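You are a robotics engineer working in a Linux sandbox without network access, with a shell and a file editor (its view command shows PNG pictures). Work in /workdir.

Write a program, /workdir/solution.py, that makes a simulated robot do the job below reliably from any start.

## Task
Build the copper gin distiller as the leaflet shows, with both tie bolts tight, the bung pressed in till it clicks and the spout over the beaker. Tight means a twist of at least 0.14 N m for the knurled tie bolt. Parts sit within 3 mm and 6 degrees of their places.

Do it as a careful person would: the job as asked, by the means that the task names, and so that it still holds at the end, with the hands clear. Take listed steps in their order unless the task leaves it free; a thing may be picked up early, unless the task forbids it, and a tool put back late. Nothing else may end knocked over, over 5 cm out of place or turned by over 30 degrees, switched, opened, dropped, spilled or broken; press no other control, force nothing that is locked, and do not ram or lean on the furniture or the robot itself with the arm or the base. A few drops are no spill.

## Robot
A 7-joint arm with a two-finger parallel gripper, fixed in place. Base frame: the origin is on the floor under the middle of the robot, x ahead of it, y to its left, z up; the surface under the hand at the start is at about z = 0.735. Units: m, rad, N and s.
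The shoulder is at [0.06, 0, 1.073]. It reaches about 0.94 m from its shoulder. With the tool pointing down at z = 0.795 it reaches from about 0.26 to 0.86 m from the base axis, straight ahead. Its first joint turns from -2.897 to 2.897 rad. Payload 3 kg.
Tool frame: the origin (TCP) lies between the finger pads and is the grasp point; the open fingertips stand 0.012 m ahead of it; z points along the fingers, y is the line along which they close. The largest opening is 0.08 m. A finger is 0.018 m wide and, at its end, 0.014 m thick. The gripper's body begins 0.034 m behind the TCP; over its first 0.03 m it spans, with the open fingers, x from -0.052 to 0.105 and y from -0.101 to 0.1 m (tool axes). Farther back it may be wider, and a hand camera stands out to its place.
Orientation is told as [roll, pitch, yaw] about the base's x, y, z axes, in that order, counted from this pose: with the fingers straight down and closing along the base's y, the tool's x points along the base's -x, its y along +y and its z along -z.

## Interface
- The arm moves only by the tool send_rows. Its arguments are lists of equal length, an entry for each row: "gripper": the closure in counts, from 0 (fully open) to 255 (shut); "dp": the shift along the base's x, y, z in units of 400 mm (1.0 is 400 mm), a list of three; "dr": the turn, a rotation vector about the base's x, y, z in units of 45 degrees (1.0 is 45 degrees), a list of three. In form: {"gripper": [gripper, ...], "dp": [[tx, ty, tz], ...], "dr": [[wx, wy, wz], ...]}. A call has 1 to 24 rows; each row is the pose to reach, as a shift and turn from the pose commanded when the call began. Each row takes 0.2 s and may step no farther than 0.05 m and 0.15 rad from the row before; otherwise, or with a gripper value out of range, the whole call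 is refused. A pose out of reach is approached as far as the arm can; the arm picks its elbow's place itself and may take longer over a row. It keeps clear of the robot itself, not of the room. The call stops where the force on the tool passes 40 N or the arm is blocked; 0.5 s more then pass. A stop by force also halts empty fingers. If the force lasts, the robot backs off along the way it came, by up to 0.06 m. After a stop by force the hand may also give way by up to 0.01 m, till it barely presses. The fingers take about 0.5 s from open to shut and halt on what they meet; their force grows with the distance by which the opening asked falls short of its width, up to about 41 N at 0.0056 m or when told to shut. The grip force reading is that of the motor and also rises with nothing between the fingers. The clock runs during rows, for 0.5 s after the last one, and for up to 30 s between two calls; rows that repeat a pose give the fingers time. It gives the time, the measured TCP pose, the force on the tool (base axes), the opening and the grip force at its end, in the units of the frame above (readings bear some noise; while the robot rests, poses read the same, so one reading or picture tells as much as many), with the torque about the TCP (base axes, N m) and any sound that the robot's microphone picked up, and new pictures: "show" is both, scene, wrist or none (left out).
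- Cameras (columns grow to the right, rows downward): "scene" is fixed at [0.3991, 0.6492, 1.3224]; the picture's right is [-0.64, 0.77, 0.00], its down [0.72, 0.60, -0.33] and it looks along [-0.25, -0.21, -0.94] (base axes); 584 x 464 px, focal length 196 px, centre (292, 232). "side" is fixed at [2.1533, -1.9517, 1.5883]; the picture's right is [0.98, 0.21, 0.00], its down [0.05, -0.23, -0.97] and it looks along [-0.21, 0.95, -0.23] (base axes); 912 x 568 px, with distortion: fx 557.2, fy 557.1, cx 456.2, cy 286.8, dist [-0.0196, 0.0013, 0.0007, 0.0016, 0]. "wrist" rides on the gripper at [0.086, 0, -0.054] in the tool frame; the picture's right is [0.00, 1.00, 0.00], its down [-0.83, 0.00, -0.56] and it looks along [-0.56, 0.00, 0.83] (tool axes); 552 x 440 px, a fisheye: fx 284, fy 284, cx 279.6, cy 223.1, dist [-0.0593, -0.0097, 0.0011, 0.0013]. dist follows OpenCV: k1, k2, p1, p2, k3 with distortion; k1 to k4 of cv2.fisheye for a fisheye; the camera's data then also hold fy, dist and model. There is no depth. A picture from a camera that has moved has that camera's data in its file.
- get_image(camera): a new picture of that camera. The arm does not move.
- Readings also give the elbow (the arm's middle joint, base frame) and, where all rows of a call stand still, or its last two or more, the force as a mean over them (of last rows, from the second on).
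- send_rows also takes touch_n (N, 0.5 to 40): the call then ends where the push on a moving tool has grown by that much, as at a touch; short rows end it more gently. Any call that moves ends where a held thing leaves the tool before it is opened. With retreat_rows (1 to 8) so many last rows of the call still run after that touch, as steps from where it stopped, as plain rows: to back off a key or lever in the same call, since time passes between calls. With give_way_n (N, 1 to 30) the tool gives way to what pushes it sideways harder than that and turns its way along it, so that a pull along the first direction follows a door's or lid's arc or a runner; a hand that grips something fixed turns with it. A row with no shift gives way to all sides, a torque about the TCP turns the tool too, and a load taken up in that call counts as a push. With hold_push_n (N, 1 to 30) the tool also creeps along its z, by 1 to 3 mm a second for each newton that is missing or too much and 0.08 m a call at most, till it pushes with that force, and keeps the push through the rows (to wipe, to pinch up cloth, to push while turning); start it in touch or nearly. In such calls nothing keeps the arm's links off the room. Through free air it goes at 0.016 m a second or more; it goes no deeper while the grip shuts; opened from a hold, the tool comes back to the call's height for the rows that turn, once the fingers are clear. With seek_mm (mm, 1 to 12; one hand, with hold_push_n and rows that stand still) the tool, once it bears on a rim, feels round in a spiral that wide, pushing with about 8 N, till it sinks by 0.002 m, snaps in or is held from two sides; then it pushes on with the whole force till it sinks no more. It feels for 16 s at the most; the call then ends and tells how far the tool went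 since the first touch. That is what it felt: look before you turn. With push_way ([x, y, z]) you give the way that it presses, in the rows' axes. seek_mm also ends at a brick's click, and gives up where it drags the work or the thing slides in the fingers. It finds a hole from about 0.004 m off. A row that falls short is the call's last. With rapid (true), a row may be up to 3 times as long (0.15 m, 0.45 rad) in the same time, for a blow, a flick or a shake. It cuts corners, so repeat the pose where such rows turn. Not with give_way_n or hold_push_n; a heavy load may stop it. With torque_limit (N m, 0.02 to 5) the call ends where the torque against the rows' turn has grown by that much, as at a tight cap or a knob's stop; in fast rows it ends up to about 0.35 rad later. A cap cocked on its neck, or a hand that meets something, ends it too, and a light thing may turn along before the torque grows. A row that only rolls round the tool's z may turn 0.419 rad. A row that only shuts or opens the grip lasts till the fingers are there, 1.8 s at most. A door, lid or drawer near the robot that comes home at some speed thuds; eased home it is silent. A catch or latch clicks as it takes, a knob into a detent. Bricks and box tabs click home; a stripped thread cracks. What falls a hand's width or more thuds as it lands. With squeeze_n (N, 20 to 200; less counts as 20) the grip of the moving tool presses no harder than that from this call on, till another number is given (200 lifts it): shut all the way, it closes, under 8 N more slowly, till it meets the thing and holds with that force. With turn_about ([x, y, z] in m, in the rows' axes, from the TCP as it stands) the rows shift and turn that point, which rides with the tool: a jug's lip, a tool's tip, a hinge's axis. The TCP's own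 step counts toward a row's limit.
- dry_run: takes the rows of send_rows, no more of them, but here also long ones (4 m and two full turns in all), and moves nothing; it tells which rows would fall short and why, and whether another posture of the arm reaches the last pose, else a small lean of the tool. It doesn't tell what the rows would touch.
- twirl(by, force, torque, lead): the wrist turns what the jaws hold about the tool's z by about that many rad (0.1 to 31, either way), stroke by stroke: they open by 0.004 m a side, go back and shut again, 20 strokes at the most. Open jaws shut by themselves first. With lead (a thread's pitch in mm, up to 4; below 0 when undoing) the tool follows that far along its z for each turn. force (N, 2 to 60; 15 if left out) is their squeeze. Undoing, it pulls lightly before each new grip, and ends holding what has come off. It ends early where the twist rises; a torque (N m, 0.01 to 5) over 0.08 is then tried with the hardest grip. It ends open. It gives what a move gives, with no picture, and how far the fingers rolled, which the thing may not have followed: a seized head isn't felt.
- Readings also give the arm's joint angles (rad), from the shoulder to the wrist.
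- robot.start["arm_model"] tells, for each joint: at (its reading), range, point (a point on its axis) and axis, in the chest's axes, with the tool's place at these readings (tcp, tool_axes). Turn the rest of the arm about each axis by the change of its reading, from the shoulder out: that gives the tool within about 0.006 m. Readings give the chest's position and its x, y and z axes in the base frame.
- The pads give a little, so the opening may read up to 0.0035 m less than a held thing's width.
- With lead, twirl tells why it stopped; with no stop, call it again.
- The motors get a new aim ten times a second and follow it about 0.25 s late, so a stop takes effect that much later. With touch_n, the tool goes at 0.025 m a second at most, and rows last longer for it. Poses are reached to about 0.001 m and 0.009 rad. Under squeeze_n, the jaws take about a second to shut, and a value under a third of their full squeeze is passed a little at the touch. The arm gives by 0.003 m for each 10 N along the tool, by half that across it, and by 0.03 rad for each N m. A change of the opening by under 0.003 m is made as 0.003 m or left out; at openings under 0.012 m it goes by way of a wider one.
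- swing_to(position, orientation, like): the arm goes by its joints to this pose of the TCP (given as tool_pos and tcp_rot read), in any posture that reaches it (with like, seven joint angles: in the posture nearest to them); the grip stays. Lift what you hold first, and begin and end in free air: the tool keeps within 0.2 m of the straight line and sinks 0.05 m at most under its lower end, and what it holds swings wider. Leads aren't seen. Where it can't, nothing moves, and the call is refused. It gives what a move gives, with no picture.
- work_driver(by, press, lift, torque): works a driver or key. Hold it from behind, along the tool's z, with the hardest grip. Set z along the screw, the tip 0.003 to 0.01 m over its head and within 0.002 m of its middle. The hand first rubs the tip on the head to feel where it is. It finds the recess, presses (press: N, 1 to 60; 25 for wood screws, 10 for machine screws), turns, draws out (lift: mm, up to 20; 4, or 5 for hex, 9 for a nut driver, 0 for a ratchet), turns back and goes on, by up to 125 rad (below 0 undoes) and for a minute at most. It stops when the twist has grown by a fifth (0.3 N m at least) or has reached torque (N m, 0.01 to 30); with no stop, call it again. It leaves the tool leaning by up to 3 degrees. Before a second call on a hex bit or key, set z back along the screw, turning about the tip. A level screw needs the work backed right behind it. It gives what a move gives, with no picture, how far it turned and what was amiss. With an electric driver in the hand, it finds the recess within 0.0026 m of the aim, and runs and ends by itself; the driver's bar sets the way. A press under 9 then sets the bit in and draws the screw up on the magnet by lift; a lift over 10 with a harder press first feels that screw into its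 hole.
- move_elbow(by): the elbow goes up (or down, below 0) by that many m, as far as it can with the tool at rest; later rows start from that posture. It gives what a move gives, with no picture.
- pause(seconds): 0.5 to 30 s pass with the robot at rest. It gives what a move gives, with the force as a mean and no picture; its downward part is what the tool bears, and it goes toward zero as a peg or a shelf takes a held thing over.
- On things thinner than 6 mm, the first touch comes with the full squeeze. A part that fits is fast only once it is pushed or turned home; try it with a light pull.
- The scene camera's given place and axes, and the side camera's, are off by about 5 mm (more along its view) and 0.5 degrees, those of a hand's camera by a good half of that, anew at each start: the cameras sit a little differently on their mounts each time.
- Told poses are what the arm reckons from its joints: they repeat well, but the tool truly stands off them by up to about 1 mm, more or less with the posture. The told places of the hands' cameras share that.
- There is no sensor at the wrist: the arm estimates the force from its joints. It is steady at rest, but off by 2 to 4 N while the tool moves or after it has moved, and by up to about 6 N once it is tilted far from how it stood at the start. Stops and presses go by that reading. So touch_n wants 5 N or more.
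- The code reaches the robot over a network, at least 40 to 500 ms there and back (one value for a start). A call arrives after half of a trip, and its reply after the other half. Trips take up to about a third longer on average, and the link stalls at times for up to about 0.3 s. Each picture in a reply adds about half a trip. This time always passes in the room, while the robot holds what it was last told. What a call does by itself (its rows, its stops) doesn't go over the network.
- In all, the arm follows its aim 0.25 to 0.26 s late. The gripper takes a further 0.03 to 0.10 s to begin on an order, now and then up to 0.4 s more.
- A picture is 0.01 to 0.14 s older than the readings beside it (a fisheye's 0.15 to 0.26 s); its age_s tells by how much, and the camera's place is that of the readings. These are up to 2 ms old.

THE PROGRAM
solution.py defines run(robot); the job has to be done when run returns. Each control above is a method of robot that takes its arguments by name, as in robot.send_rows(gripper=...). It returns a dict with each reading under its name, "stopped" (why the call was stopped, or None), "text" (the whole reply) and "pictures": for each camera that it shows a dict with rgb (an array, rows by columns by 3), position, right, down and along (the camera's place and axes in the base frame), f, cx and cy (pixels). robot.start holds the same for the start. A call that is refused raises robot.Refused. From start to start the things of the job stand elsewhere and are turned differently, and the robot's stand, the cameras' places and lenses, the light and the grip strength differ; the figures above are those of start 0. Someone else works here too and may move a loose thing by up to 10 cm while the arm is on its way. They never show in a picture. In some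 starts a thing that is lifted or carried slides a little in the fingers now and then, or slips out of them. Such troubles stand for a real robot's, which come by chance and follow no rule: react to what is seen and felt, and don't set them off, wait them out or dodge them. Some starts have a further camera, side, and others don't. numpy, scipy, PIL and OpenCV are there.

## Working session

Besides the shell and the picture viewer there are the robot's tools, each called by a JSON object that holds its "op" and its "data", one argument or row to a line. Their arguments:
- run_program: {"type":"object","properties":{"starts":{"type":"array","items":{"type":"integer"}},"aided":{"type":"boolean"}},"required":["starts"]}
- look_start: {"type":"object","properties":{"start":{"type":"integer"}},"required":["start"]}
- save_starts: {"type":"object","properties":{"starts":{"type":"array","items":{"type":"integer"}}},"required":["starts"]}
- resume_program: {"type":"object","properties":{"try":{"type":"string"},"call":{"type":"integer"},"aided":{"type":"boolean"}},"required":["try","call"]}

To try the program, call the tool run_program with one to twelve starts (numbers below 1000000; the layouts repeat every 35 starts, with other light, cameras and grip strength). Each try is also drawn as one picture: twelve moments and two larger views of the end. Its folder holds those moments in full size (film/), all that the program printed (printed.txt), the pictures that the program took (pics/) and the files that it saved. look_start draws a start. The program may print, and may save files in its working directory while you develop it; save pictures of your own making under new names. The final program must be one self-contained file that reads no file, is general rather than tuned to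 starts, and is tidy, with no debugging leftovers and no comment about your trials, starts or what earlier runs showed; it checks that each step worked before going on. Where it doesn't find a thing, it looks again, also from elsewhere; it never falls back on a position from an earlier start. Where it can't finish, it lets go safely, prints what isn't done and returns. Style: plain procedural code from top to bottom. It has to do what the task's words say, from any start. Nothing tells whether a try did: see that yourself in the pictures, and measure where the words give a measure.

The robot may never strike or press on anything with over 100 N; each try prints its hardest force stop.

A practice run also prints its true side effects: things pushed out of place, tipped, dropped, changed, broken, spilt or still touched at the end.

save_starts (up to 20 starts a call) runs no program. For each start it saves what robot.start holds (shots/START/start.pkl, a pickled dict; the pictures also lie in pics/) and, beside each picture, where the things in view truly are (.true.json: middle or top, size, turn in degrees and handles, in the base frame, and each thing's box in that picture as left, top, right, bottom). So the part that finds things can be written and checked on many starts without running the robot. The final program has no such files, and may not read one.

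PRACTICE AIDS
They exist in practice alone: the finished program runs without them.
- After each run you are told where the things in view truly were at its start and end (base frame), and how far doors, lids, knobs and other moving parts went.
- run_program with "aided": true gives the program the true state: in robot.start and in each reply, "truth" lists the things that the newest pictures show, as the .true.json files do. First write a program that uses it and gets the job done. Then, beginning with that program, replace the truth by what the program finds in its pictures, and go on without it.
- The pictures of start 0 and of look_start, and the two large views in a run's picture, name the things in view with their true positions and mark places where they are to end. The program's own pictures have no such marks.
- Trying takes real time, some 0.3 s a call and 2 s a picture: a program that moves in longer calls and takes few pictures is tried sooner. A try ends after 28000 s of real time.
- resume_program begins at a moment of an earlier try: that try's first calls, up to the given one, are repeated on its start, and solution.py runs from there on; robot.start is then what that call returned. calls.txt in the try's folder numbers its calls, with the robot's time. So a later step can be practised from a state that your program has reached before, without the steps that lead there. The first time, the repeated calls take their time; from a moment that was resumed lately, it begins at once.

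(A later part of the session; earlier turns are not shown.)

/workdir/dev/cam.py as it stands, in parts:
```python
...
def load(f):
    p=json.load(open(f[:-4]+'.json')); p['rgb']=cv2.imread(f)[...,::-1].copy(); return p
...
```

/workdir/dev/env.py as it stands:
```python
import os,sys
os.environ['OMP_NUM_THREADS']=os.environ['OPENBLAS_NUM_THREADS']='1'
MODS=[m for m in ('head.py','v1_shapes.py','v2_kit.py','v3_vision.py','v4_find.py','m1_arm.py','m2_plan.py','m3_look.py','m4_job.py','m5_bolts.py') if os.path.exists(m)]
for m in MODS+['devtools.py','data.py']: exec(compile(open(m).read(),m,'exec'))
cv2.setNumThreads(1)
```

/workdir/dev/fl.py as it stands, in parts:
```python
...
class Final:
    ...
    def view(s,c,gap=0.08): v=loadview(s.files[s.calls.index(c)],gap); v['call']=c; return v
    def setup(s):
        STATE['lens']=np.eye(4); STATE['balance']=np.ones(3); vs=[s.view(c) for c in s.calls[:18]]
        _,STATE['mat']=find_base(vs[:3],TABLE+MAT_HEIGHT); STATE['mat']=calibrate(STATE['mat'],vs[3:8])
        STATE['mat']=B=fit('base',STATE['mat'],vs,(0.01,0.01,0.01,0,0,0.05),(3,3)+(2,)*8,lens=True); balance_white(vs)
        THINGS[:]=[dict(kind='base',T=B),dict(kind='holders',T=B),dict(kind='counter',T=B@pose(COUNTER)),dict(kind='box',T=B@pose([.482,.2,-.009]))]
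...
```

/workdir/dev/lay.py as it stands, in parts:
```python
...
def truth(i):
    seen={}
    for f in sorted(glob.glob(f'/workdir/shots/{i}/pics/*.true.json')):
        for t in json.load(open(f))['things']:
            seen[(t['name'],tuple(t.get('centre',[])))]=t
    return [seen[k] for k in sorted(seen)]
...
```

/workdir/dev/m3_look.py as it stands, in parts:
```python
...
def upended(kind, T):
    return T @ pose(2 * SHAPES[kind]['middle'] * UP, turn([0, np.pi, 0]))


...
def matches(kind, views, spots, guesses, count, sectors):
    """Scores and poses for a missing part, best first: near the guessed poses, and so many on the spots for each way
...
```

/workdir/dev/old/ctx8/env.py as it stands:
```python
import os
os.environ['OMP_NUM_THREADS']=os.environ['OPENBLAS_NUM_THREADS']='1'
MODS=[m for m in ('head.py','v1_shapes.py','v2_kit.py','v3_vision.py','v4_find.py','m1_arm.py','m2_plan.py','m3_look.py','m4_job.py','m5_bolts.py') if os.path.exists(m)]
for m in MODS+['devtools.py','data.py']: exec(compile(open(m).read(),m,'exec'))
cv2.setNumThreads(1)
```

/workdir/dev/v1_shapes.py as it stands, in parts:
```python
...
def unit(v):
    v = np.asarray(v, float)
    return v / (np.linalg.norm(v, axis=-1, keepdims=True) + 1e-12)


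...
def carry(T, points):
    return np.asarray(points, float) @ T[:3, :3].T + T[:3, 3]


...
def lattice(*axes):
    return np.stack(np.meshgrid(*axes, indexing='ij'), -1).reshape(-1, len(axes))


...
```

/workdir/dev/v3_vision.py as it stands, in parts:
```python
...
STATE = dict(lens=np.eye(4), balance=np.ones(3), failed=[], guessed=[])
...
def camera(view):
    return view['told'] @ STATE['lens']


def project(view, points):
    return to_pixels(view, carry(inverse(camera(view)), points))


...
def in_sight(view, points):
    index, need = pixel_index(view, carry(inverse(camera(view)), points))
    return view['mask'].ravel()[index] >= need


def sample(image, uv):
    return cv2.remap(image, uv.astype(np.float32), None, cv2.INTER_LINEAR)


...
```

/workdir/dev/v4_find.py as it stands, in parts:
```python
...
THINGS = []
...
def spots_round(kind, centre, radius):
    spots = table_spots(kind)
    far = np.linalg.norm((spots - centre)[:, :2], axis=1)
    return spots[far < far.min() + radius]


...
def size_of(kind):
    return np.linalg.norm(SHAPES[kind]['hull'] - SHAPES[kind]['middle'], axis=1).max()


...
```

View /workdir/dev/m1.png

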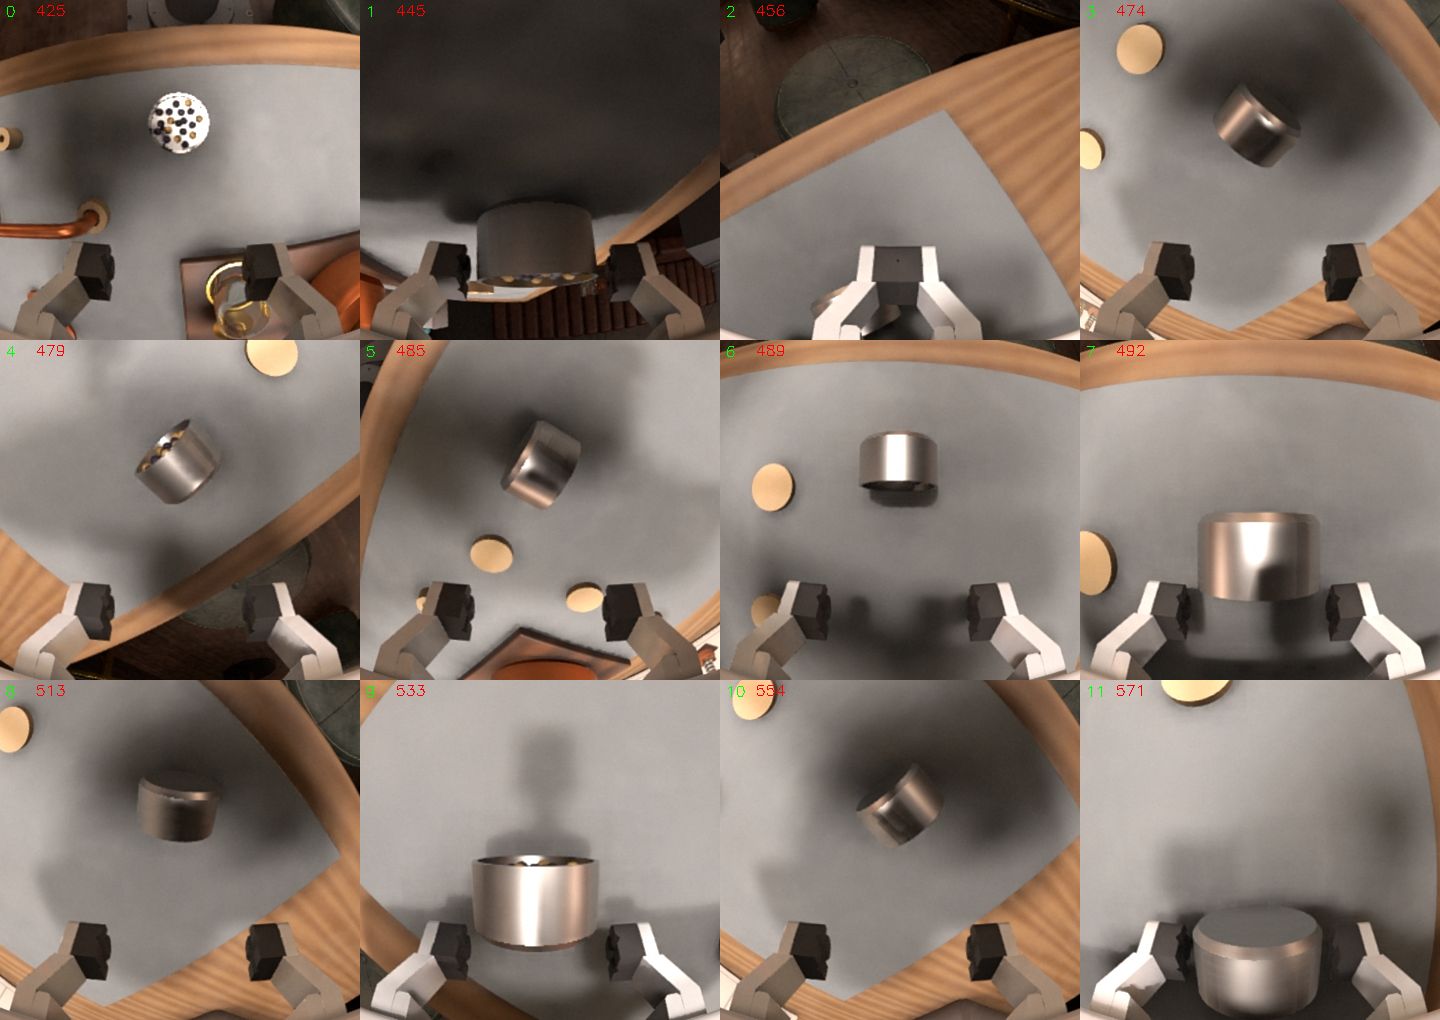

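```bash
cd /workdir/dev; cat m3_look.py; sed -n 6,70p v2_kit.py
```

```text
# ---------------------------------------------------------------- looking round

# The parts: how many there are, the least score of a match, the score that leaves no doubt, and the least score in the seat.
KIT = dict(condenser=(1, 0.24, 0.3, 0.3), pipe=(1, 0.3, 0.42, 0.35), bolt=(2, 0.18, 0.24, 0.27), head=(1, 0.28, 0.42, 0.35),
           chamber=(1, 0.36, 0.46, 0.43), plate=(3, 0.3, 0.42, 0.43), glass=(3, 0.22, 0.42, 0.43), bung=(1, 0.26, 0.45, 0.48),
           cap=(3, 0.22, 0.4, 0.35), thermometer=(1, 0.33, 0.45, 0.43), basket=(1, 0.38, 0.48, 0.3), beaker=(1, 0.35, 0.42, 0.3))


def add(kind, T, **notes):
    THINGS.append(dict(kind=kind, T=T, **notes))
    return THINGS[-1]


def built():
    return [thing for thing in THINGS if thing['kind'] == 'base' or thing.get('placed')]


def look_from(robot, goals, dislike=0):
    """A picture from the handiest of some tool poses, as a list of one view or none."""
    q, cost = postures(goals)
    cost = cost + dislike + 0.1 * np.abs(q - STATE['q']).max(1)
    roomy = (k for k in np.argsort(cost) if np.isfinite(cost[k]) and room_at(q[k:k + 1])[0] > 0.027)
    for _, k in zip(range(3), roomy):
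        if travel(robot, goals[k]):
            return [snap(robot)]
    return []


def look_at(robot, point, distance, yaw, lean):
    """A picture with the point near its middle, taken about so far off and with the tool about so turned."""
    ways = lattice([0, 0.03, 0.06, 0.1, 0.15], np.arange(-3, 3.1, 0.5), [0, -0.2, 0.2, -0.4, 0.4])
    R = np.array([leaning(yaw + a, lean + b) for _, a, b in ways])
    eyes = point - (distance + ways[:, :1]) * (R @ MOUNT[:3, :3] @ unit([0, -0.15, 1]))
    return look_from(robot, pose(eyes - R @ MOUNT[:3, 3], R), ways ** 2 @ [150, 2, 6])


def bearing_of(point):
    return np.arctan2(point[1], point[0] - ARM['points'][0, 0])


def sweep(robot, flip=0):
    """Pictures along the whole mat, by turns from its front and from its back."""
    views, ways = [], lattice([0, 0.04, 0.08], np.arange(-0.6, 0.61, 0.2), np.arange(-0.8, 0.1, 0.1))
    R = np.array([leaning(heading(STATE['mat']) + np.pi / 2 + a, lean) for _, a, lean in ways])
    for k in range(8):
        y, lean = ((-0.19, -0.2), (-0.03, -0.45))[(k + flip) % 2]
        eyes = carry(STATE['mat'], [0.48 - 0.12 * k, y, 0.33]) + ways[:, :1] * UP
        views += look_from(robot, pose(eyes - R @ MOUNT[:3, 3], R), (ways - [0, 0, lean]) ** 2 @ [150, 1, 6])
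    return views


def survey(robot):
    """Find the base, calibrate the hand camera on it, and find the scenery and the parts. Gives the base, or None."""
    move(robot, pose([*STATE['tool'][:2, 3], 1.13], STATE['tool'][:3, :3]))
    views = []
    for radius in (0.42, 0.52):
        for a in np.array([0.95, 0, -0.95]) * np.copysign(1, STATE['q'][0]):
            goal = pose(ARM['points'][0] * [1, 1, 0] + [radius * np.cos(a), radius * np.sin(a), 1.13], leaning(a, -0.15))
            swing(robot, goal, postures(goal[None])[0][0])
            views.append(snap(robot))
        score, STATE['mat'] = find_base(views, TABLE + MAT_HEIGHT)
        if score > 0.15:
            break
    else:
        return None
    base, leaflet = add('base', STATE['mat']), add('leaflet', find_scenery('leaflet', views, np.arange(-0.5, 0.51, 0.08))[1])
    counter = add('counter', base['T'] @ pose(COUNTER))
    centre, close = carry(base['T'], [0.03, 0, 0.08]), []
    for yaw, lean in ((3.0, -0.25), (1.5, 0), (0, -0.5), (0, 0.15), (-1.5, -0.3)):
        close += look_at(robot, centre, 0.22, bearing_of(centre) + yaw, lean)
    STATE['mat'] = base['T'] = calibrate(base['T'], close)
    for yaw in (-0.6, 0.6):
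        close += look_at(robot, carry(base['T'], [0.43, 0.05, 0.1]), 0.25, heading(base['T']) + np.pi / 2 + yaw, -0.1)
    close += sweep(robot)
    STATE['mat'] = base['T'] = fit('base', STATE['mat'], views + close, (0.01, 0.01, 0.01, 0, 0, 0.05), (3, 3) + (2,) * 8, lens=True)
    balance_white(views + close)
    leaflet['T'] = fit('leaflet', leaflet['T'], views + close, (0.01, 0.01, 0, 0, 0, 0.1), (8, 6, 4, 3, 2))
    counter['T'] = add('holders', STATE['mat'])['T'] @ pose(COUNTER)
    for kind in ('bin', 'box'):
        score, T = find_scenery(kind, views + close, [0])
        if score > 0.26:
            add(kind, T)
    take_stock(close)
    for thing in list(filter(doubtful, THINGS)):
        THINGS[:] = others(thing)
        look_for(robot, thing['kind'], [thing['T']])
    for kind in missing():
        look_for(robot, kind, [])
    return base


def missing():
    return [kind for kind in KIT for _ in range(KIT[kind][0] - sum(thing['kind'] == kind for thing in THINGS))]


def stand_up(kind, T, views):
    """A part in a holder has its foot there; one on level ground is exactly upright, unless the views clearly show it tilted."""
    centre, pivot = middle(kind, T), holder_of(kind, T)
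    if pivot is not None:
        R = turn_between(T[:3, 2], carry(T, 2 * SHAPES[kind]['middle'] * UP) - pivot) @ T[:3, :3]
        T = pose(pivot - (pivot[2] - STATE['mat'][2, 3]) * R[:, 2], R)
        return fit(kind, T, views, freedom_of(kind, T, 0.002, 0.05), (3, 2, 2), screens_for(None))
    R = turn_between(T[:3, 2], UP) @ T[:3, :3]
    upright = pose(centre - R @ SHAPES[kind]['middle'], R)
    foot = ground(carry(upright, SHAPES[kind]['hull'][SHAPES[kind]['hull'][:, 2] < 0.002]))
    if kind == 'bolt' or T[2, 2] < 0.95 or np.ptp(foot) > 0 or abs(upright[2, 3] - foot[0]) > 0.004:
        return T
    poses = shifted(upright, lattice(*[np.arange(-0.004, 0.0041, 0.001)] * 2, [foot[0] - upright[2, 3]]))
    upright = poses[rate(kind, poses, views, 0.0007, 120).argmax()]
    upright = fit(kind, upright, views, (0.003, 0.003, 0.0007, 0, 0, 0.05 * (kind not in ROUND)), (3, 2, 2))
    return upright if judge(kind, upright, views, 0) > 0.85 * judge(kind, T, views, 0) else T


def screens_for(thing):
    return [(other['kind'], other['T']) for other in others(thing) if other['kind'] in ('base', 'holders') or other.get('placed')]


def overlap(kind, T):
    """The share of a part that would have to be within the ground or other things at this pose."""
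    points, size = carry(T, SHAPES[kind]['hull']), len(SHAPES[kind]['hull'])
    shared = np.mean(points[:, 2] < ground(points) - 0.003)
    for other in THINGS:
        between = inverse(other['T']) @ T
        shared += inside(SHAPES[other['kind']], carry(between, SHAPES[kind]['hull'])).mean()
        shared += inside(SHAPES[kind], carry(inverse(between), SHAPES[other['kind']]['hull'])).sum() / size
        shared += other['kind'] == kind and np.linalg.norm(middle(kind, T) - middle(kind, other['T'])) < 0.018
    return min(shared, 1)


def merit(kind, score, T):
    """A match's score, less for overlap, for a tilt at which the part doesn't rest by itself, and for the plain bottom
    of a cup, which any view of its top would match too."""
    askew = min(abs(np.degrees(angle_between(T[:3, 2], UP)) - tilt) for tilt, _ in [(0, 0), *LIES[kind]])
    plain = T[2, 2] < -0.9 and kind in ('beaker', 'chamber', 'basket')
    return score * (1 - overlap(kind, T)) ** 2 * (1 - 0.12 * ramp(askew, 12, 25)) * (1 - 0.2 * plain)


def upended(kind, T):
    return T @ pose(2 * SHAPES[kind]['middle'] * UP, turn([0, np.pi, 0]))


def take_stock(views):
    """Add to the known things the missing parts that the views show."""
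    def accept(score, T):
        if kind in missing() and merit(kind, score, T) > KIT[kind][1]:
            near = nearest(views, middle(kind, T))
            add(kind, stand_up(kind, T, near), views=near, score=score)
    for kind in dict.fromkeys(missing()):
        for view in views:
            cover(view, [thing for thing in THINGS if thing['kind'] != 'holders'])
        for T in in_holders(kind):
            accept(*close_in(kind, T, views, screens_for(None)))
        if kind in missing():
            spins = np.radians(np.arange(0, 360, 45) if kind in ('head', 'condenser') else [0])
            spots = table_spots(kind)
            rough = search(kind, views, spots[spots[:, 2] < STATE['mat'][2, 3] + 0.02], turn_z(spins), KIT[kind][0] + 3)
            for score, T in sorted([close_in(kind, T, views) for T in rough], key=lambda entry: -merit(kind, *entry)):
                accept(score, T)
    for view in views:
        cover(view, [])


def doubtful(thing):
    """Whether a part may have fallen over: it seems tilted, or is a cap that matches better upside down."""
    kind, T, views = thing['kind'], thing['T'], thing.get('views')
    return T[2, 2] < 0.98 or kind == 'cap' and close_in(kind, upended(kind, T), views)[0] > close_in(kind, T, views)[0]


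def confirm(thing, view):
    """Whether a loose part is still where it was; if so, the view sharpens its pose."""
    kind = thing['kind']
    thing['score'], T = refit(kind, thing['T'], [view], freedom_of(kind, thing['T'], 0.0015, 0.07), screens_for(thing))
    if thing['score'] < (0.2 if kind == 'bolt' else 0.3) or np.linalg.norm(middle(kind, T) - middle(kind, thing['T'])) > 0.006:
        return False
    thing['views'] = [view] + [old for old in thing['views'] if judge(kind, T, [old], 0) > 0.08][:3]
    T = fit(kind, T, thing['views'], freedom_of(kind, T), (3, 2, 2, 2), screens_for(thing))
    thing['T'] = stand_up(kind, T, thing['views'])
    return True


def matches(kind, views, spots, guesses, count, sectors):
    """Scores and poses for a missing part, best first: near the guessed poses, and so many on the spots for each way
    to lie and each sector of headings."""
    for view in views:
        cover(view, [thing for thing in others(*built()) if thing['kind'] != 'holders'])
        explain(view, screens_for(None))
    rough = list(guesses)
    for lie in [(0, 0), *LIES[kind]]:
        for rotations in filter(len, np.array_split(headings(kind, *lie), sectors)):
            rough += [T for T in search(kind, views, spots, rotations, 10) if overlap(kind, T) < 0.33][:count]
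    for view in views:
        cover(view, [])
    found = [close_in(kind, T, views, screens_for(None)) for T in rough]
    return sorted([(merit(kind, score, T), T) for score, T in found], key=lambda entry: -entry[0])


def look_round(robot, kind, T):
    """Close pictures, from three sides, of where a part seems to be."""
    centre, views = middle(kind, T), []
    add(kind, T)
    for yaw in (0, 1.7, -1.7):
        views += look_at(robot, centre, 0.14 + 0.7 * size_of(kind), bearing_of(centre) + yaw, -0.1)
    THINGS.pop()
    return views


def inspect(robot, kind, T):
    """Look closely where a missing part seems to be: on the ground, or perched on the boiler's fittings.
    Gives the best match there, as a thing."""
    views, guesses = look_round(robot, kind, T), [T] if kind == 'glass' else [T, upended(kind, T)]
    spots = spots_round(kind, middle(kind, T), 0.008 + 0.5 * size_of(kind))
    found = matches(kind, views, spots, guesses, 2, 4)
    spots = spots[spots[:, 2] > STATE['mat'][2, 3] + 0.05]
    if found[0][0] < KIT[kind][2] and len(spots):
        found += matches(kind, views, spots + 0.014 * UP, [], 2, 4)
    score, T = max(found, key=lambda entry: entry[0])
    report('inspect', kind, score, dict(T=T))
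    return dict(kind=kind, T=stand_up(kind, T, views), views=views if score > KIT[kind][1] else [], score=score)


def pick_out(robot, kind, views, spots, guesses, seen):
    """Inspect the likeliest places of a missing part, at the guessed poses or on the spots, that are not yet among
    the things seen; add to those, till one is beyond doubt. Tells whether one is."""
    found = [(score, T) for score, T in matches(kind, views, spots, guesses, 6, 1) if score > 0.45 * KIT[kind][1]]
    report('found', kind, *[x for score, T in found[:4] for x in (score, dict(T=T))])
    limit = len(seen) + 4
    for _, T in found:
        if len(seen) < limit and all(np.linalg.norm(middle(kind, T) - thing['sought']) > 0.025 for thing in seen):
            seen.append(dict(inspect(robot, kind, T), sought=middle(kind, T)))
            if seen[-1]['score'] > KIT[kind][2]:
                return True
    return False


def look_for(robot, kind, guesses):
    """Find a missing part, round the first of the guessed poses, then all over the table from one side and the other,
    and add it to the known things. None if it isn't seen. Meanwhile the arm keeps clear of the guessed poses."""
    views, seen, STATE['guessed'] = [], [], [dict(kind=kind, T=T) for T in guesses]
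    if guesses:
        centre = np.r_[middle(kind, guesses[0])[:2], STATE['mat'][2, 3]]
        for yaw, lean in ((0, -0.4), (1.7, -0.1), (-1.7, -0.1)):
            views += look_at(robot, centre, 0.33, bearing_of(centre) + yaw, lean)
    if not (guesses and pick_out(robot, kind, views, spots_round(kind, centre, 0.2), guesses + in_holders(kind), seen)):
        for flip in (1, 0):
            if pick_out(robot, kind, views * flip + sweep(robot, flip), table_spots(kind), in_holders(kind), seen):
                break
    best, STATE['guessed'] = max(seen, key=lambda thing: thing['score'], default=None), []
    return add(**best) if best and best['score'] > KIT[kind][1] else None
    base=make_shape(
        [turned(COPPER, (0, 12), (60.5, 12), (65.4, 20.5), (65, 66.3), (58.1, 76.8), (24, 77.5, DULL), (0, 77.5)),
         tube((0, 0), 29, 24.4, 77.5, 88), tube(WELL, 7, 4, 77.5, 102), tube(PORT, 11.5, 7.3, 77.5, 91.5),
         tube(RING, 25.2, 22.4, 12, 18), *[tube(nut, 8, 3.9, 77.5, 89.5) for nut in NUTS],
         turned(BRASS, (0, 12), (19.8, 12), (19.8, 13.6), (8.5, 20), (8.5, 80), (16.2, 86), (17, 110.5), (12.6, 110.2),
                (12.6, 89.2), (0, 89.2), at=POST)], frame(-75, 175, -80, 80, 12)),
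    plate=make_shape([turned(COPPER, (0, 0), (22.5, 0), (22.5, 3.8), (28.8, 3.8), (29, 9), (23.6, 9.3), (21.3, 12.9), (6, 13),
                             (6.1, 22.2), (4.7, 23.7), (0, 23.7))]),
    cap=make_shape([turned(BRASS, (6.5, 0), (11, 0), (11, 11.6), (9.5, 14.1), (0, 15.5), (0, 11), (6.5, 11))]),
    glass=make_shape([turned(WHITE, (24.2, 0), (27.6, 0), (27.8, 2), (27.4, 2, ANY), (27.3, 26.2), (28.1, 26.4), (28, 28.2),
                             (23.7, 28.2, ANY))]),
    chamber=make_shape([turned(COPPER, (0, 0), (22.5, 0), (22.5, 4), (29, 4), (29, 40.1), (24.7, 40.1), (24.5, 8), (0, 8))]),
    basket=make_shape([turned(DULL, (0, 0), (22, 0), (22.2, 26), (20.2, 26), (20, 20), (0, 20))]),
    head=make_shape([turned(COPPER, (0, 0), (22.5, 0), (22.5, 4), (29, 4), (29, 10), (23.5, 10), (22.5, 17), (18, 25),
                            (10.5, 31, BRASS), (10.5, 44, BRASS), (7.3, 44, BRASS), (7, 31), (0, 31)),
                     *[tube(nut, 10.5, 4.2, 4, 10, COPPER) for nut in NUTS]]),
    condenser=make_shape(
        [turned(COPPER, (0, 0, BRASS), (11.6, 0, BRASS), (11.6, 22), (19, 28), (19, 135, BRASS), (19, 140), (19, 151.2),
                (10.5, 159.5, BRASS), (10.5, 174, BRASS), (7.4, 174, BRASS), (7, 159.5), (0, 159.5))], SPOUT),
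    thermometer=make_shape([turned(ANY, (0, 0), (2.45, 0), (2.45, 25), (15, 26.2), (15, 36.2), (13.6, 37.2, PALE), (0, 37.2))]),
    beaker=make_shape([turned(DULL, (0, 0), (21, 0), (21, 55), (19.4, 55), (19.4, 3), (0, 3))]),
    bung=make_shape([turned(RED, (0, 0), (5, 0), (6.4, 3), (6.4, 11.7), (11.9, 11.7), (11.9, 23.7), (10.45, 25.7), (0, 25.7))]),
    bolt=make_shape([turned(ANY, (0, 0), (2.6, 0), (2.8, 152, BRASS), *KNOB)]),
    knob=make_shape([turned(BRASS, (0, 152), *KNOB)]),
    sheath=make_shape([tube((0, 0), 11, 4, 0, 50, ANY)]),
    pipe=make_shape(rods=bent([(-62.5, 0, 0), (-62.5, 0, 34), (-60.2, 0, 42.7), (-53.8, 0, 49.2), (-45, 0, 51.5), (45, 0, 51.5),
                               (53.8, 0, 49.2), (60.2, 0, 42.7), (62.5, 0, 34), (62.5, 0, 0)], 5.9, COPPER)),
    holders=make_shape([tube((-60, -165), 15, 7, 0, 13.5, ANY), tube((320, -200), 10.5, 4, 0, 25, ANY),
                        tube((435, -40), 20, 12.5, 0, 21, ANY), *[tube((x, -125), 14, 7, 0, 14, ANY) for x in (242.5, 367.5)],
                        *[tube((x, 50), 11, 4, 0, 50, ANY) for x in (400, 460)],
                        *[turned(ANY, (0, 0), (16, 0), (16, 7), (0, 7), at=(-145, y)) for y in (35, -55, -145)]]),
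    leaflet=make_shape(rods=bent([(-205, 0, 0), (205, 0, 0), (205, 148, 256), (-205, 148, 256), (-205, 0, 0)], 0, ANY),
                       sheets=[((-205, 0, 0), (410, 0, 0), (0, 148, 256), WHITE)]),
    bin=crate(228, 300, 100, DULL),
    box=crate(157, 149, 76, ANY),
    counter=crate(200, 240, 208, ANY))
TABLE, TABLE_FRONT, MAT, MAT_HEIGHT = 0.735, -0.285, (-0.388, 0.488, -0.245, 0.082), 0.009
BOARD, BOARD_HEIGHT, BOILER_RADIUS, BOILER_HEIGHT = (-0.075, 0.175, -0.08, 0.08), 0.012, 0.058, 0.0775
COUNTER = (0.692, 0.232, -MAT_HEIGHT)
PADS, PAD_RADIUS, PAD_HEIGHT = [(-0.145, 0.035), (-0.145, -0.055), (-0.145, -0.145)], 0.016, 0.007
HOLDERS = dict(bolt=[(0.4, 0.05, 0.025), (0.46, 0.05, 0.025)], pipe=[(0.305, -0.125, 0.007)])
ROUND = ('plate', 'cap', 'glass', 'chamber', 'basket', 'thermometer', 'beaker', 'bung', 'bolt', 'sheath')

# How a part can lie once it has fallen over: its tilt and its turn about its own axis (degrees).
LIES = dict(plate=[(150, 0), (90, 0)], cap=[(90, 0), (180, 0)], glass=[(90, 0)], chamber=[(90, 0), (180, 0)],
            basket=[(90, 0), (180, 0)], beaker=[(90, 0), (180, 0)], bung=[(60, 0), (90, 0), (180, 0)],
            thermometer=[(66, 0), (90, 0), (180, 0)], bolt=[(88, 0), (180, 0)], pipe=[(90, 0)],
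            head=[(119, 73), (119, 110), (144, 0), (180, 0)],
            condenser=[(90, 76), (90, 284), (104, 28), (104, 332), (90, 120), (90, 240)])
```

```bash
cd /workdir/dev; sed -n 1,200p v4_find.py
```

```text
# ---------------------------------------------------------------- finding things

THINGS = []


def ground(points):
    """The height of the table, the mat, its pads, the still's board or its boiler under points."""
    x, y, _ = np.moveaxis(carry(inverse(STATE['mat']), points), -1, 0)
    level = np.full(x.shape, -MAT_HEIGHT)
    for (x0, x1, y0, y1), height in ((MAT, 0), (BOARD, BOARD_HEIGHT)):
        level[(x > x0) & (x < x1) & (y > y0) & (y < y1)] = height
    for px, py, radius, height in [(*pad, PAD_RADIUS, PAD_HEIGHT) for pad in PADS] + [(0, 0, BOILER_RADIUS, BOILER_HEIGHT)]:
        level[np.hypot(x - px, y - py) < radius] = height
    return STATE['mat'][2, 3] + level


def height_over_ground(poses, points):
    """For each pose, how high over the ground the lowest of the points is that ride with it."""
    points = (poses[:, :3, :3] @ points.T + poses[:, :3, 3:]).transpose(0, 2, 1)
    return (points[..., 2] - ground(points)).min(1)


def table_spots(kind):
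    step = 0.003 if size_of(kind) < 0.025 else 0.005
    spots = carry(STATE['mat'], lattice(np.arange(-0.52, 0.57, step), np.arange(TABLE_FRONT, 0.25, step), [0]))
    return np.c_[spots[:, :2], ground(spots)]


def spots_round(kind, centre, radius):
    spots = table_spots(kind)
    far = np.linalg.norm((spots - centre)[:, :2], axis=1)
    return spots[far < far.min() + radius]


def resting(kind, spots, rotations):
    """Poses of a part in the rotations, with its middle over the spots and its lowest point as high as they are."""
    shape = SHAPES[kind]
    shifts = -rotations @ shape['middle']
    shifts[..., 2] = -(rotations[..., 2, :] @ shape['hull'].T).min(-1)
    return pose(spots + shifts, rotations).reshape(-1, 4, 4)


def size_of(kind):
    return np.linalg.norm(SHAPES[kind]['hull'] - SHAPES[kind]['middle'], axis=1).max()


def middle(kind, T):
    return T[..., :3, :3] @ SHAPES[kind]['middle'] + T[..., :3, 3]


def peaks(kind, poses, scores, count, apart=0.015):
    """The best few poses that lie apart from each other."""
    places, scores, best = middle(kind, poses)[:, :2], scores.copy(), []
    while len(best) < count and scores.max() > 0.01:
        best.append(poses[scores.argmax()])
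        scores[np.linalg.norm(places - places[scores.argmax()], axis=1) < apart] = 0
    return best


def judge(kind, T, views, tint=0.85, screens=()):
    return float(rate(kind, T[None], views, 0.0005, 232, tint, screens)[0])


def cover(view, things):
    """Note how far off the view shows known things, so that a search skips what is not well in front of them,
    and blank the long edges of mat and table, between which anything would seem to lie."""
    view['known'][:] = 9
    pieces = [carry(inverse(camera(view)) @ thing['T'], piece) for thing in things for piece in SHAPES[thing['kind']]['pieces']]
    pieces = [c[c[:, 2] > 0.3 * np.linalg.norm(c, axis=1)] for c in pieces]
    for distance, c in sorted([(c[:, 2].min(), c) for c in pieces if len(c)], key=lambda entry: -entry[0]):
        paint(view['known'], to_pixels(view, c), float(distance) - 0.04, 2)
    for y, z, x0, x1 in ((MAT[2], -0.003, *MAT[:2]), (MAT[3], 0, *MAT[:2]), (TABLE_FRONT, -MAT_HEIGHT, -0.7, 0.6)):
        c = carry(inverse(camera(view)) @ STATE['mat'], lattice(np.linspace(x0, x1, 90), [y], [z]))
        line = to_pixels(view, c[c[:, 2] > 0.3 * np.linalg.norm(c, axis=1)])
        cv2.polylines(view['mask'], [np.round(line).astype(np.int32)], False, 0, 7)


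def explain(view, things):
    """Take the outlines of known things out of a view's edges, so that they don't pass for something else."""
    for kind, T in things:
        edge = outline(SHAPES[kind], carry(inverse(T), camera(view)[:3, 3]))
        edge = edge[in_sight(view, carry(T, edge[:, :3]))]
        dashes = project(view, carry(T, edge[:, None, :3] + edge[:, None, 3:6] * [[-0.002], [0.002]]))
        cv2.polylines(view['edges'], list(np.round(dashes).astype(np.int32)), False, (0, 0), 2)
    view['blur'] = None


def find_base(views, level):
    """The still's base, from pictures taken high over the table, and how well it matches."""
    spots = lattice(np.arange(-0.3, 0.95, 0.008), np.arange(-0.9, 0.9, 0.008), [level])
    spots = spots[np.abs(np.hypot(spots[:, 0], spots[:, 1]) - 0.6) < 0.32]
    found = []
    for T in peaks('base', pose(spots), rate('base', pose(spots), views, 0.005), 4, 0.05):
        near = T[:3, 3] + lattice(*[np.arange(-0.012, 0.013, 0.004)] * 2, [0])
        poses = pose(near[:, None], turn_z(np.radians(np.arange(0, 360, 5)))).reshape(-1, 4, 4)
        T = fit('base', poses[rate('base', poses, views, 0.003, 120).argmax()], views, (0.01, 0.01, 0.005, 0, 0, 0.1))
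        found.append((judge('base', T, views), T))
    return max(found, key=lambda entry: entry[0], default=(0, None))


def calibrate(T, views):
    """Fit the base and the camera's true seat on the hand to close pictures from all round."""
    rows, offsets = [np.diag([0.02] * 3 + [0.1] * 3)], [np.zeros(6)]
    for view in views:
        steps = lattice(*[np.arange(-0.012, 0.0121, 0.0015)] * 2, [-0.006, 0, 0.006]) @ camera(view)[:3, :3].T
        seen = shifted(T, steps)[rate('base', shifted(T, steps), [view], 0.001, 200).argmax()]
        seen = fit('base', seen, [view], (0.005, 0.005, 0.005, 0, 0, 0.05))
        rows.append(np.hstack([np.eye(3), -camera(view)[:3, :3]]))
        offsets.append(seen[:3, 3] - T[:3, 3])
    change = np.linalg.lstsq(np.vstack(rows), np.concatenate(offsets), rcond=None)[0]
    STATE['lens'] = STATE['lens'] @ pose(change[3:])
    return fit('base', shifted(T, change[:3]), views, (0.01, 0.01, 0.01, 0, 0, 0.05), (4, 4, 3, 3, 2, 2, 2, 2), lens=True)


def balance_white(views):
    spots = carry(STATE['mat'], lattice(np.linspace(*MAT[:2], 40), np.linspace(MAT[2], -0.09, 10), [0]))
    grey = np.median(np.vstack([sample(view['rgb'], project(view, spots)[None])[0][in_sight(view, spots)] for view in views]), 0)
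    STATE['balance'] = grey.mean() / grey
    for view in views:
        sort_colours(view)


def find_scenery(kind, views, angles):
    """Something large that stands on the table round the mat, or None."""
    B = STATE['mat']
    spots = lattice(np.arange(-0.75, 0.7, 0.01), np.arange(-0.3, 0.45, 0.01), [-MAT_HEIGHT])
    spots = spots[(spots[:, 0] < MAT[0]) | (spots[:, 0] > MAT[1]) | (spots[:, 1] > MAT[3])]
    poses = B @ pose(spots[:, None], turn_z(np.array(angles))).reshape(-1, 4, 4)
    found = [fit(kind, T, views, (0.01, 0.01, 0, 0, 0, 0.1), (8, 6, 4, 3, 2))
             for T in peaks(kind, poses, rate(kind, poses, views, 0.006), 4)]
    return max([(judge(kind, T, views), T) for T in found], key=lambda entry: entry[0], default=(0, None))


def holder_of(kind, T):
    """The point about which a part pivots if it stands in one of its holders, else None."""
    for spot in HOLDERS.get(kind, ()):
        if T[2, 2] > 0.97 and np.linalg.norm(carry(T, spot[2] * UP) - carry(STATE['mat'], spot)) < 0.014:
            return carry(STATE['mat'], spot)
    return None


def in_holders(kind):
    return [STATE['mat'] @ pose([x, y, 0]) for x, y, _ in HOLDERS.get(kind, ())]


def freedom_of(kind, T, shift=0.005, tilt=0.15):
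    """The moves that a fit may make: round parts are not turned about their axis, and a part in a holder pivots in it."""
    moves, pivot = np.zeros((6, 6)), holder_of(kind, T)
    moves[:3, :3], moves[3:, 3:] = shift * np.eye(3), tilt * T[:3, :3] * [1, 1, kind not in ROUND]
    if pivot is not None:
        moves = moves * [0.1, 0.1, 0.3, 0.15 if kind == 'bolt' else 0.6, 0.15, 0.1]
        moves[:3, 3:] = np.cross(moves[3:, 3:].T, middle(kind, T) - pivot).T
    return moves


def nearest(views, point):
    around = point + lattice(*[[-0.008, 0, 0.008]] * 3)
    return sorted([view for view in views if in_sight(view, around).mean() > 0.25],
                  key=lambda view: np.linalg.norm(camera(view)[:3, 3] - point))[:5]


def search(kind, views, spots, rotations, count):
    """The likeliest rough poses of a part that rests on one of the spots in one of the rotations."""
    scores = np.array([rate(kind, resting(kind, spots, R), views, 0.0025, 36) for R in rotations])
    turns, places = np.unravel_index(np.argsort(-scores.ravel())[:min(3000, 40 + scores.size // 30)], scores.shape)
    poses = resting(kind, spots[places] + lattice([-0.0012, 0.0012], [-0.0012, 0.0012], [0])[:, None], rotations[turns])
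    return peaks(kind, poses, rate(kind, poses, views, 0.0012, 120) + 0.3 * np.tile(scores[turns, places], 4), count)


def headings(kind, tilt, spin):
    """The rotations of a part that lies so tilted and turned, all round in steps that suit its size."""
    count = 1 if kind in ROUND and tilt % 180 == 0 else int(size_of(kind) * 1000)
    return turn_z(np.arange(count) * 2 * np.pi / count) @ turn([np.radians(tilt), 0, 0]) @ turn_z(np.radians(spin))


def scatter(kind, T, moves, count):
    """Poses strewn round T within about three times the moves, and how much of each move each one has made."""
    centre = middle(kind, T)
    draws = np.random.default_rng(0).normal(size=(count, moves.shape[1])) * np.linspace(0, 1.8, count)[:, None] ** 0.5
    changes = draws @ moves.T
    return pose(centre + changes[:, :3], turn(changes[:, 3:])) @ shifted(T, -centre), draws


def close_in(kind, T, views, screens=()):
    """The best match of a part, however it is tilted, near a rough pose, and its score. Near the ground it rests on that."""
    views, hull = nearest(views, middle(kind, T)), spread(SHAPES[kind]['hull'][::-1], 200)
    grounded = height_over_ground(T[None], hull)[0] < 0.012
    if kind in ('head', 'condenser'):
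        steps = np.arange(-0.008, 0.0081, 0.004)
        poses = (T @ pose(lattice(steps, steps, [0])[:, None], turn_z(np.radians(np.arange(0, 360, 8))))).reshape(-1, 4, 4)
        T = poses[rate(kind, poses, views, 0.002, 160).argmax()]
    for scale in (1, 0.6, 0.3):
        poses = scatter(kind, T, freedom_of(kind, T, 0.003 * scale, min(0.2, 0.008 / size_of(kind)) * scale), 1500)[0]
        poses[:, 2, 3] -= grounded * height_over_ground(poses, hull)
        T = poses[rate(kind, poses, views, 0.0025 * scale, 100).argmax()]
    T = fit(kind, T, views, freedom_of(kind, T, 0.002, 0.1), (3, 2, 2, 2), screens)
    return judge(kind, T, views, screens=screens), T
```

```bash
cd /workdir/dev; cat > t_bask.py <<'E'
exec(open('fl.py').read())
for f in sorted(glob.glob('../runs/0[12]*/rec.pkl')):
    name=f.split('/')[2]
    try: R=Run(name)
    except Exception as e: continue
    if not isinstance(R.truth,dict): continue
    for nm in ('botanical basket','botanical chamber','receiving beaker'):
        got=[(c,x['tilt']) for c in R.calls for x in R.truth.get(c,[]) if x['name']==nm and x['tilt']>30]
        if got: print(name,nm,len(got),got[:1],got[-1:],sorted({t//10*10 for _,t in got}))
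E
python t_bask.py; grep -H -E "inspect (basket|chamber|beaker)" ../runs/*/printed.txt | cut -c1-170 | head -50; cat /tmp/s2.txt
```

```text
022_start9 receiving beaker 58 [(188, 90)] [(425, 90)] [90]
023_start12 receiving beaker 44 [(121, 81)] [(362, 91)] [40, 80, 90]
The beaker slipped out of the fingers.
Looking for the beaker again.
```

```bash
cd /workdir/dev; ls ../runs/027_start27 ../runs/028_start66; grep -l -E "(basket|chamber|beaker) again" ../runs/0[23]*/printed.txt | while read f; do echo $f $(grep -h -o -E "(basket|chamber|beaker) (again|slipped)" $f | tr '\n' ','); done; cat dbg.py | head -50
```

```text
../runs/027_start27:
calls.txt
film
film.png
log.txt
pics
printed.txt
rec.pkl
solution.py

../runs/028_start66:
calls.txt
film
film.png
pics
printed.txt
solution.py
../runs/028_start66/printed.txt basket again,
../runs/028_start69/printed.txt beaker again,
../runs/032_start48/printed.txt chamber slipped,chamber again,
../runs/034_start47/printed.txt beaker again,
../runs/034_start50/printed.txt chamber again,basket slipped,basket again,basket again,basket again,basket again,basket again,


import pickle as _pk, time as _tm, traceback as _tb, sys as _sys
_LOG=open('log.txt','w'); _REC=[]; _N=[0,0.0]; _TR={}
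def _say(*a): print(f'[{_N[0]} {_N[1]:.0f}s]',*a,file=_LOG,flush=True)
def _mm(v): return np.round(np.asarray(v)*1000,1).tolist()
def _slim(): return [{k:v for k,v in t.items() if k!='views'} for t in THINGS]
def _inbase(T):
    E=inverse(built()[0]['T'])@T
    return f"{_mm(E[:3,3])} tilt {np.degrees(np.arccos(min(1,E[2,2]))):.1f}"
def report(*a):
    _say('REPORT',*[_inbase(x['T']) if isinstance(x,dict) else round(x,4) if isinstance(x,float) else x for x in a])
class _Robot:
    def __init__(s,r): s.r=r; s.start=r.start; s.Refused=r.Refused
    def __getattr__(s,name):
        def call(**k):
            try: r=getattr(s.r,name)(**k)
            except s.r.Refused as e: _say(name,'REFUSED',e); raise
            _N[0]+=1; _N[1]=r.get('t',_N[1])
            if 'truth' in r: _TR[_N[0]]=r['truth']
            opts={a:b for a,b in k.items() if a not in('by','gripper','dp','dr','position','orientation','like','camera')}
            if name!='get_image' and (opts or r.get('stopped') or 'reach' in r['text'] or r.get('sound')):
                extra={a:b for a,b in r.items() if a not in ('t','tool_pos','tcp_rot','ft_force','torque','finger_gap','finger_force','joint angles','elbow','text','pictures','truth','chest position','chest axes','mean force','stopped','stops so far',"joints allow a turn about the tool's z of") and b is not None and not a.startswith('stopped in')}
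                _say('  ',name,opts,'F',np.round(r['ft_force'],1).tolist(),'M',np.round(r['torque'],2).tolist(),'gap',r['finger_gap'],extra or '',_inbase(pose(r['tool_pos'])) if 'limit' in (r['stopped'] or '') and THINGS else '',(r['stopped'] or '').split(';')[0][:110])
            return r
        return call
def _wrap(name,after):
    f=globals()[name]
    def g(*a,**k):
        t0=_tm.process_time(); pre=_slim(); r=f(*a,**k); after(a,r,pre,_tm.process_time()-t0); return r
    globals()[name]=g
def _rec(tag,view): _REC.append(dict(tag=tag,call=view.get('call'),gap=view['gap'],things=_slim(),lens=STATE['lens'],balance=STATE['balance'],mat=STATE['mat'],tool=STATE['tool']))
def _old(pre,thing): return pre[[t is thing for t in THINGS].index(True)]
_wrap('snap',lambda a,r,pre,dt:r.update(call=_N[0]))
_wrap('confirm',lambda a,r,pre,dt:(_say('confirm',a[0]['kind'],r,round(a[0]['score'],2),'d',_mm(middle(a[0]['kind'],a[0]['T'])-middle(a[0]['kind'],_old(pre,a[0])['T'])),_inbase(a[0]['T'])),_rec('confirm '+a[0]['kind'],a[1])))
def _gh(a,r,pre,dt):
    o=_old(pre,a[0])['hold']; n=a[0]['hold']; k=a[0]['kind']; _REC.append(dict(tag='hold',call=_N[0],kind=k,old=o,new=n,tool=STATE['tool'],doubt=a[2],state={}))
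    _say('hold',k,round(a[0]['score'],2),'d',_mm(middle(k,n)-middle(k,o)),'rot',np.degrees(Rotation.from_matrix(n[:3,:3]@o[:3,:3].T).as_rotvec()).round(1).tolist())
_wrap('gauge_hold',_gh)
_wrap('gauge_still',lambda a,r,pre,dt:(_say('still d',_mm(THINGS[0]['T'][:3,3]-pre[0]['T'][:3,3]),*[t['kind']+' '+_inbase(t['T']) for t in a[1] if t['kind']!='base']),_rec('still',a[0])))
_wrap('take_stock',lambda a,r,pre,dt:_say('stock',f'{dt:.0f}s',*[f"{t['kind']} {t['score']:.2f} {_inbase(t['T'])};" for t in THINGS[len(pre):]],'MISSING',missing()))
_wrap('choose_grip',lambda a,r,pre,dt:_say('grip' if r[0]<5 else 'GRIP',a[0]['kind'],f'{r[0]:.1f} lean {np.degrees(np.arctan2(r[1][2,0],-r[1][2,2])):.0f} w{r[2]*1000:.0f} {dt:.1f}s'))
_wrap('choose_pinch',lambda a,r,pre,dt:_say('PINCH',a[0]['kind'],f'{r[0]:.1f} w{r[2]*1000:.0f} {dt:.1f}s',r[1] is not None and _mm(r[1][:3,3]),r[1] is not None and round(np.degrees(np.arccos(-(a[0]['T']@r[1])[2,2]*.9999)))))
_wrap('pick_out',lambda a,r,pre,dt:_say('pick_out',r,f'{dt:.0f}s'))
_wrap('matches',lambda a,r,pre,dt:_REC.append(dict(tag='matches',kind=a[0],calls=[(v['call'],v['gap']) for v in a[1]],guesses=a[3],count=a[4],spots=(a[2].min(0),a[2].max(0)) if len(a[2]) else None,found=r[:6],call=_N[0],things=pre,state=dict(STATE),arm=ARM)))
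_wrap('seated',lambda a,r,pre,dt:(r or _say('NOT SEATED'),_rec('seated '+a[1]['kind'],a[3][0])))
_wrap('take',lambda a,r,pre,dt:r or _say('TAKE FAILED'))
_wrap('travel',lambda a,r,pre,dt:(not r or dt>3) and _say('travel',r,f'{dt:.1f}s'))
def _ck(a,r,pre,dt):
    _REC.append(dict(tag='state',call=_N[0],things=_slim(),state=dict(STATE),arm=ARM)); _say('DONE' if r is not False else 'FAILED',a[1])
```

```bash
cd /workdir/dev; cat > t_bask2.py <<'E'
exec(open('fl.py').read())
F=Final('034_start50'); F.setup()
sets=[(425,430,436),(474,479,485),(513,517,522),(554,558,563),(602,606,611)]
out=[]
for cs in sets:
    views=[F.view(c,0.055) for c in cs]
    A=np.zeros((3,3)); b=np.zeros(3)
    for v in views:
        C=camera(v); d=C[:3,:3]@unit([0,-0.15,1]); P=np.eye(3)-np.outer(d,d); A+=P; b+=P@C[:3,3]
    centre=np.linalg.solve(A,b)
    found=matches('basket',views,spots_round('basket',centre,0.008+0.5*size_of('basket')),[],2,4)
    print(cs,[(round(s,2),np.round(T[:3,2],2).tolist()) for s,T in found[:5]])
    out.append((cs,found))
pickle.dump((out,dict(STATE),list(THINGS)),open('bask.pkl','wb'))
E
time python t_bask2.py
```

```text
(425, 430, 436) [(np.float64(0.68), [0.03, 0.05, -1.0]), (np.float64(0.56), [0.12, -0.16, -0.98]), (np.float64(0.49), [-0.19, -0.12, -0.97]), (np.float64(0.48), [0.13, 0.03, 0.99]), (np.float64(0.42), [0.3, 0.07, -0.95])]
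(474, 479, 485) [(np.float64(0.55), [0.68, 0.73, 0.01]), (np.float64(0.54), [0.68, 0.73, 0.01]), (np.float64(0.53), [-0.68, -0.73, -0.01]), (np.float64(0.52), [-0.68, -0.74, -0.01]), (np.float64(0.32), [0.68, -0.71, -0.18])]
(513, 517, 522) [(np.float64(0.56), [-0.15, -0.99, 0.0]), (np.float64(0.54), [-0.14, -0.99, 0.0]), (np.float64(0.37), [-0.12, -0.99, 0.11]), (np.float64(0.33), [0.17, 0.98, -0.09]), (np.float64(0.25), [0.99, -0.09, -0.05])]
(554, 558, 563) [(np.float64(0.49), [-0.59, 0.81, 0.0]), (np.float64(0.49), [-0.6, 0.8, 0.01]), (np.float64(0.48), [0.6, -0.8, 0.0]), (np.float64(0.38), [0.57, -0.82, -0.01]), (np.float64(0.31), [0.78, 0.62, 0.14])]
(602, 606, 611) [(np.float64(0.61), [0.0, -0.01, 1.0]), (np.float64(0.61), [0.0, -0.01, 1.0]), (np.float64(0.5), [-0.08, -0.03, 1.0]), (np.float64(0.46), [-0.0, 0.02, -1.0]), (np.float64(0.45), [0.01, 0.01, -1.0])]
real	1m6.932s
user	1m0.862s
sys	0m0.319s
```

```bash
cd /workdir/dev; cat > t_bask3.py <<'E'
exec(open('fl.py').read())
def ends(T,v):
    res=[]
    for sign,E in ((1,T),(-1,upended('basket',T))):
        disc=carry(E,[p for p in lattice(*[np.arange(-0.016,0.0161,0.002)]*2,[0.026]) if np.hypot(*p[:2])<0.0161])
        face=unit(camera(v)[:3,3]-disc.mean(0))@E[:3,2]
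        if face>0.1 and in_sight(v,disc).mean()>0.7:
            uv=project(v,disc)[None]
            lg=np.log(v['rgb']+12); hp=np.abs(lg-cv2.GaussianBlur(lg,(0,0),2.5)).mean(-1)
            res.append((sign,round(float(face),2),round(float(np.linalg.norm(sample(v['edges'],uv),axis=-1).mean()),2),round(float(sample(hp,uv).mean()),3),round(float(np.linalg.norm(camera(v)[:3,3]-disc.mean(0))),2)))
    return res
F=Final('034_start50'); out,S,TH=pickle.load(open('bask.pkl','rb')); STATE.update(S); THINGS[:]=TH
for (cs,found),more in zip(out,((442,),(489,492),(530,533),(568,571),(618,))):
    T=found[0][1]
    for c in cs+more: print(c,ends(T,F.view(c,0.055)))
for f in sorted(glob.glob('../runs/02[3-7]*/rec.pkl')):
    name=f.split('/')[2]
    R=Run(name); rs=[r for r in R.rec if r['tag']=='confirm basket']
    if not rs: continue
    r=rs[0]; R.load(r); T=[t for t in r['things'] if t['kind']=='basket'][0]['T']
    print(name,ends(T,R.view(r['call'],r['gap'])),[e[2:] for c in R.calls[8:18] for e in ends(T,R.view(c)) if e[1]>0.8][:2])
E
time python t_bask3.py
```

```text
425 [(-1, 0.99, 0.53, 0.274, 0.2)]
430 [(-1, 1.0, 0.51, 0.199, 0.2)]
436 [(-1, 1.0, 0.45, 0.151, 0.2)]
442 [(-1, 0.49, 0.57, 0.197, 0.15)]
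474 [(-1, 0.19, 0.07, 0.044, 0.16)]
479 [(1, 0.18, 0.48, 0.156, 0.16)]
485 []
489 [(1, 0.15, 0.35, 0.126, 0.16)]
492 []
513 [(1, 0.27, 0.1, 0.024, 0.15)]
517 []
522 []
530 []
533 []
554 [(-1, 0.19, 0.12, 0.033, 0.16)]
558 [(-1, 0.1, 0.17, 0.056, 0.16)]
563 [(1, 0.18, 0.44, 0.172, 0.16)]
568 []
571 [(-1, 0.35, 0.08, 0.006, 0.1)]
602 [(1, 0.93, 0.54, 0.186, 0.15)]
606 [(1, 0.93, 0.51, 0.164, 0.15)]
611 [(1, 0.93, 0.52, 0.176, 0.15)]
618 [(1, 0.72, 0.57, 0.301, 0.16)]
023_start12 [(1, 0.74, 0.54, 0.283, 0.15)] [(0.52, 0.192, 0.35), (0.53, 0.164, 0.31)]
023_start14 [(1, 0.92, 0.51, 0.265, 0.16)] [(0.54, 0.244, 0.33), (0.54, 0.206, 0.34)]
023_start15 [(1, 0.92, 0.53, 0.279, 0.16)] [(0.54, 0.249, 0.31), (0.57, 0.237, 0.35)]
023_start16 [(1, 0.91, 0.49, 0.294, 0.15)] [(0.56, 0.285, 0.33), (0.56, 0.292, 0.33)]
023_start18 [(1, 0.91, 0.48, 0.298, 0.16)] [(0.53, 0.271, 0.36), (0.55, 0.303, 0.31)]
024_start13 [(1, 0.91, 0.53, 0.295, 0.16)] [(0.56, 0.237, 0.33), (0.56, 0.222, 0.33)]
024_start19 [(1, 0.91, 0.53, 0.216, 0.15)] [(0.57, 0.176, 0.3), (0.56, 0.136, 0.36)]
024_start20 [(1, 0.92, 0.51, 0.274, 0.16)] [(0.58, 0.208, 0.33), (0.57, 0.214, 0.33)]
024_start22 [(1, 0.74, 0.56, 0.291, 0.15)] [(0.5, 0.22, 0.34), (0.52, 0.182, 0.32)]
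024_start8 [(1, 0.91, 0.5, 0.319, 0.16)] [(0.55, 0.273, 0.34), (0.55, 0.25, 0.34)]
027_start24 [(1, 1.0, 0.51, 0.183, 0.16)] [(0.58, 0.191, 0.38), (0.58, 0.196, 0.31)]
027_start25 [(1, 0.91, 0.56, 0.258, 0.16)] [(0.54, 0.191, 0.33), (0.55, 0.2, 0.33)]
027_start26 [(1, 0.92, 0.5, 0.266, 0.16)] [(0.52, 0.235, 0.34), (0.53, 0.205, 0.34)]
027_start27 [(1, 0.91, 0.48, 0.29, 0.15)] [(0.55, 0.264, 0.32), (0.53, 0.292, 0.33)]
027_start29 [(1, 0.62, 0.61, 0.253, 0.16)] [(0.53, 0.163, 0.34), (0.5, 0.117, 0.32)]
real	0m36.342s
user	0m22.518s
sys	0m3.332s
```

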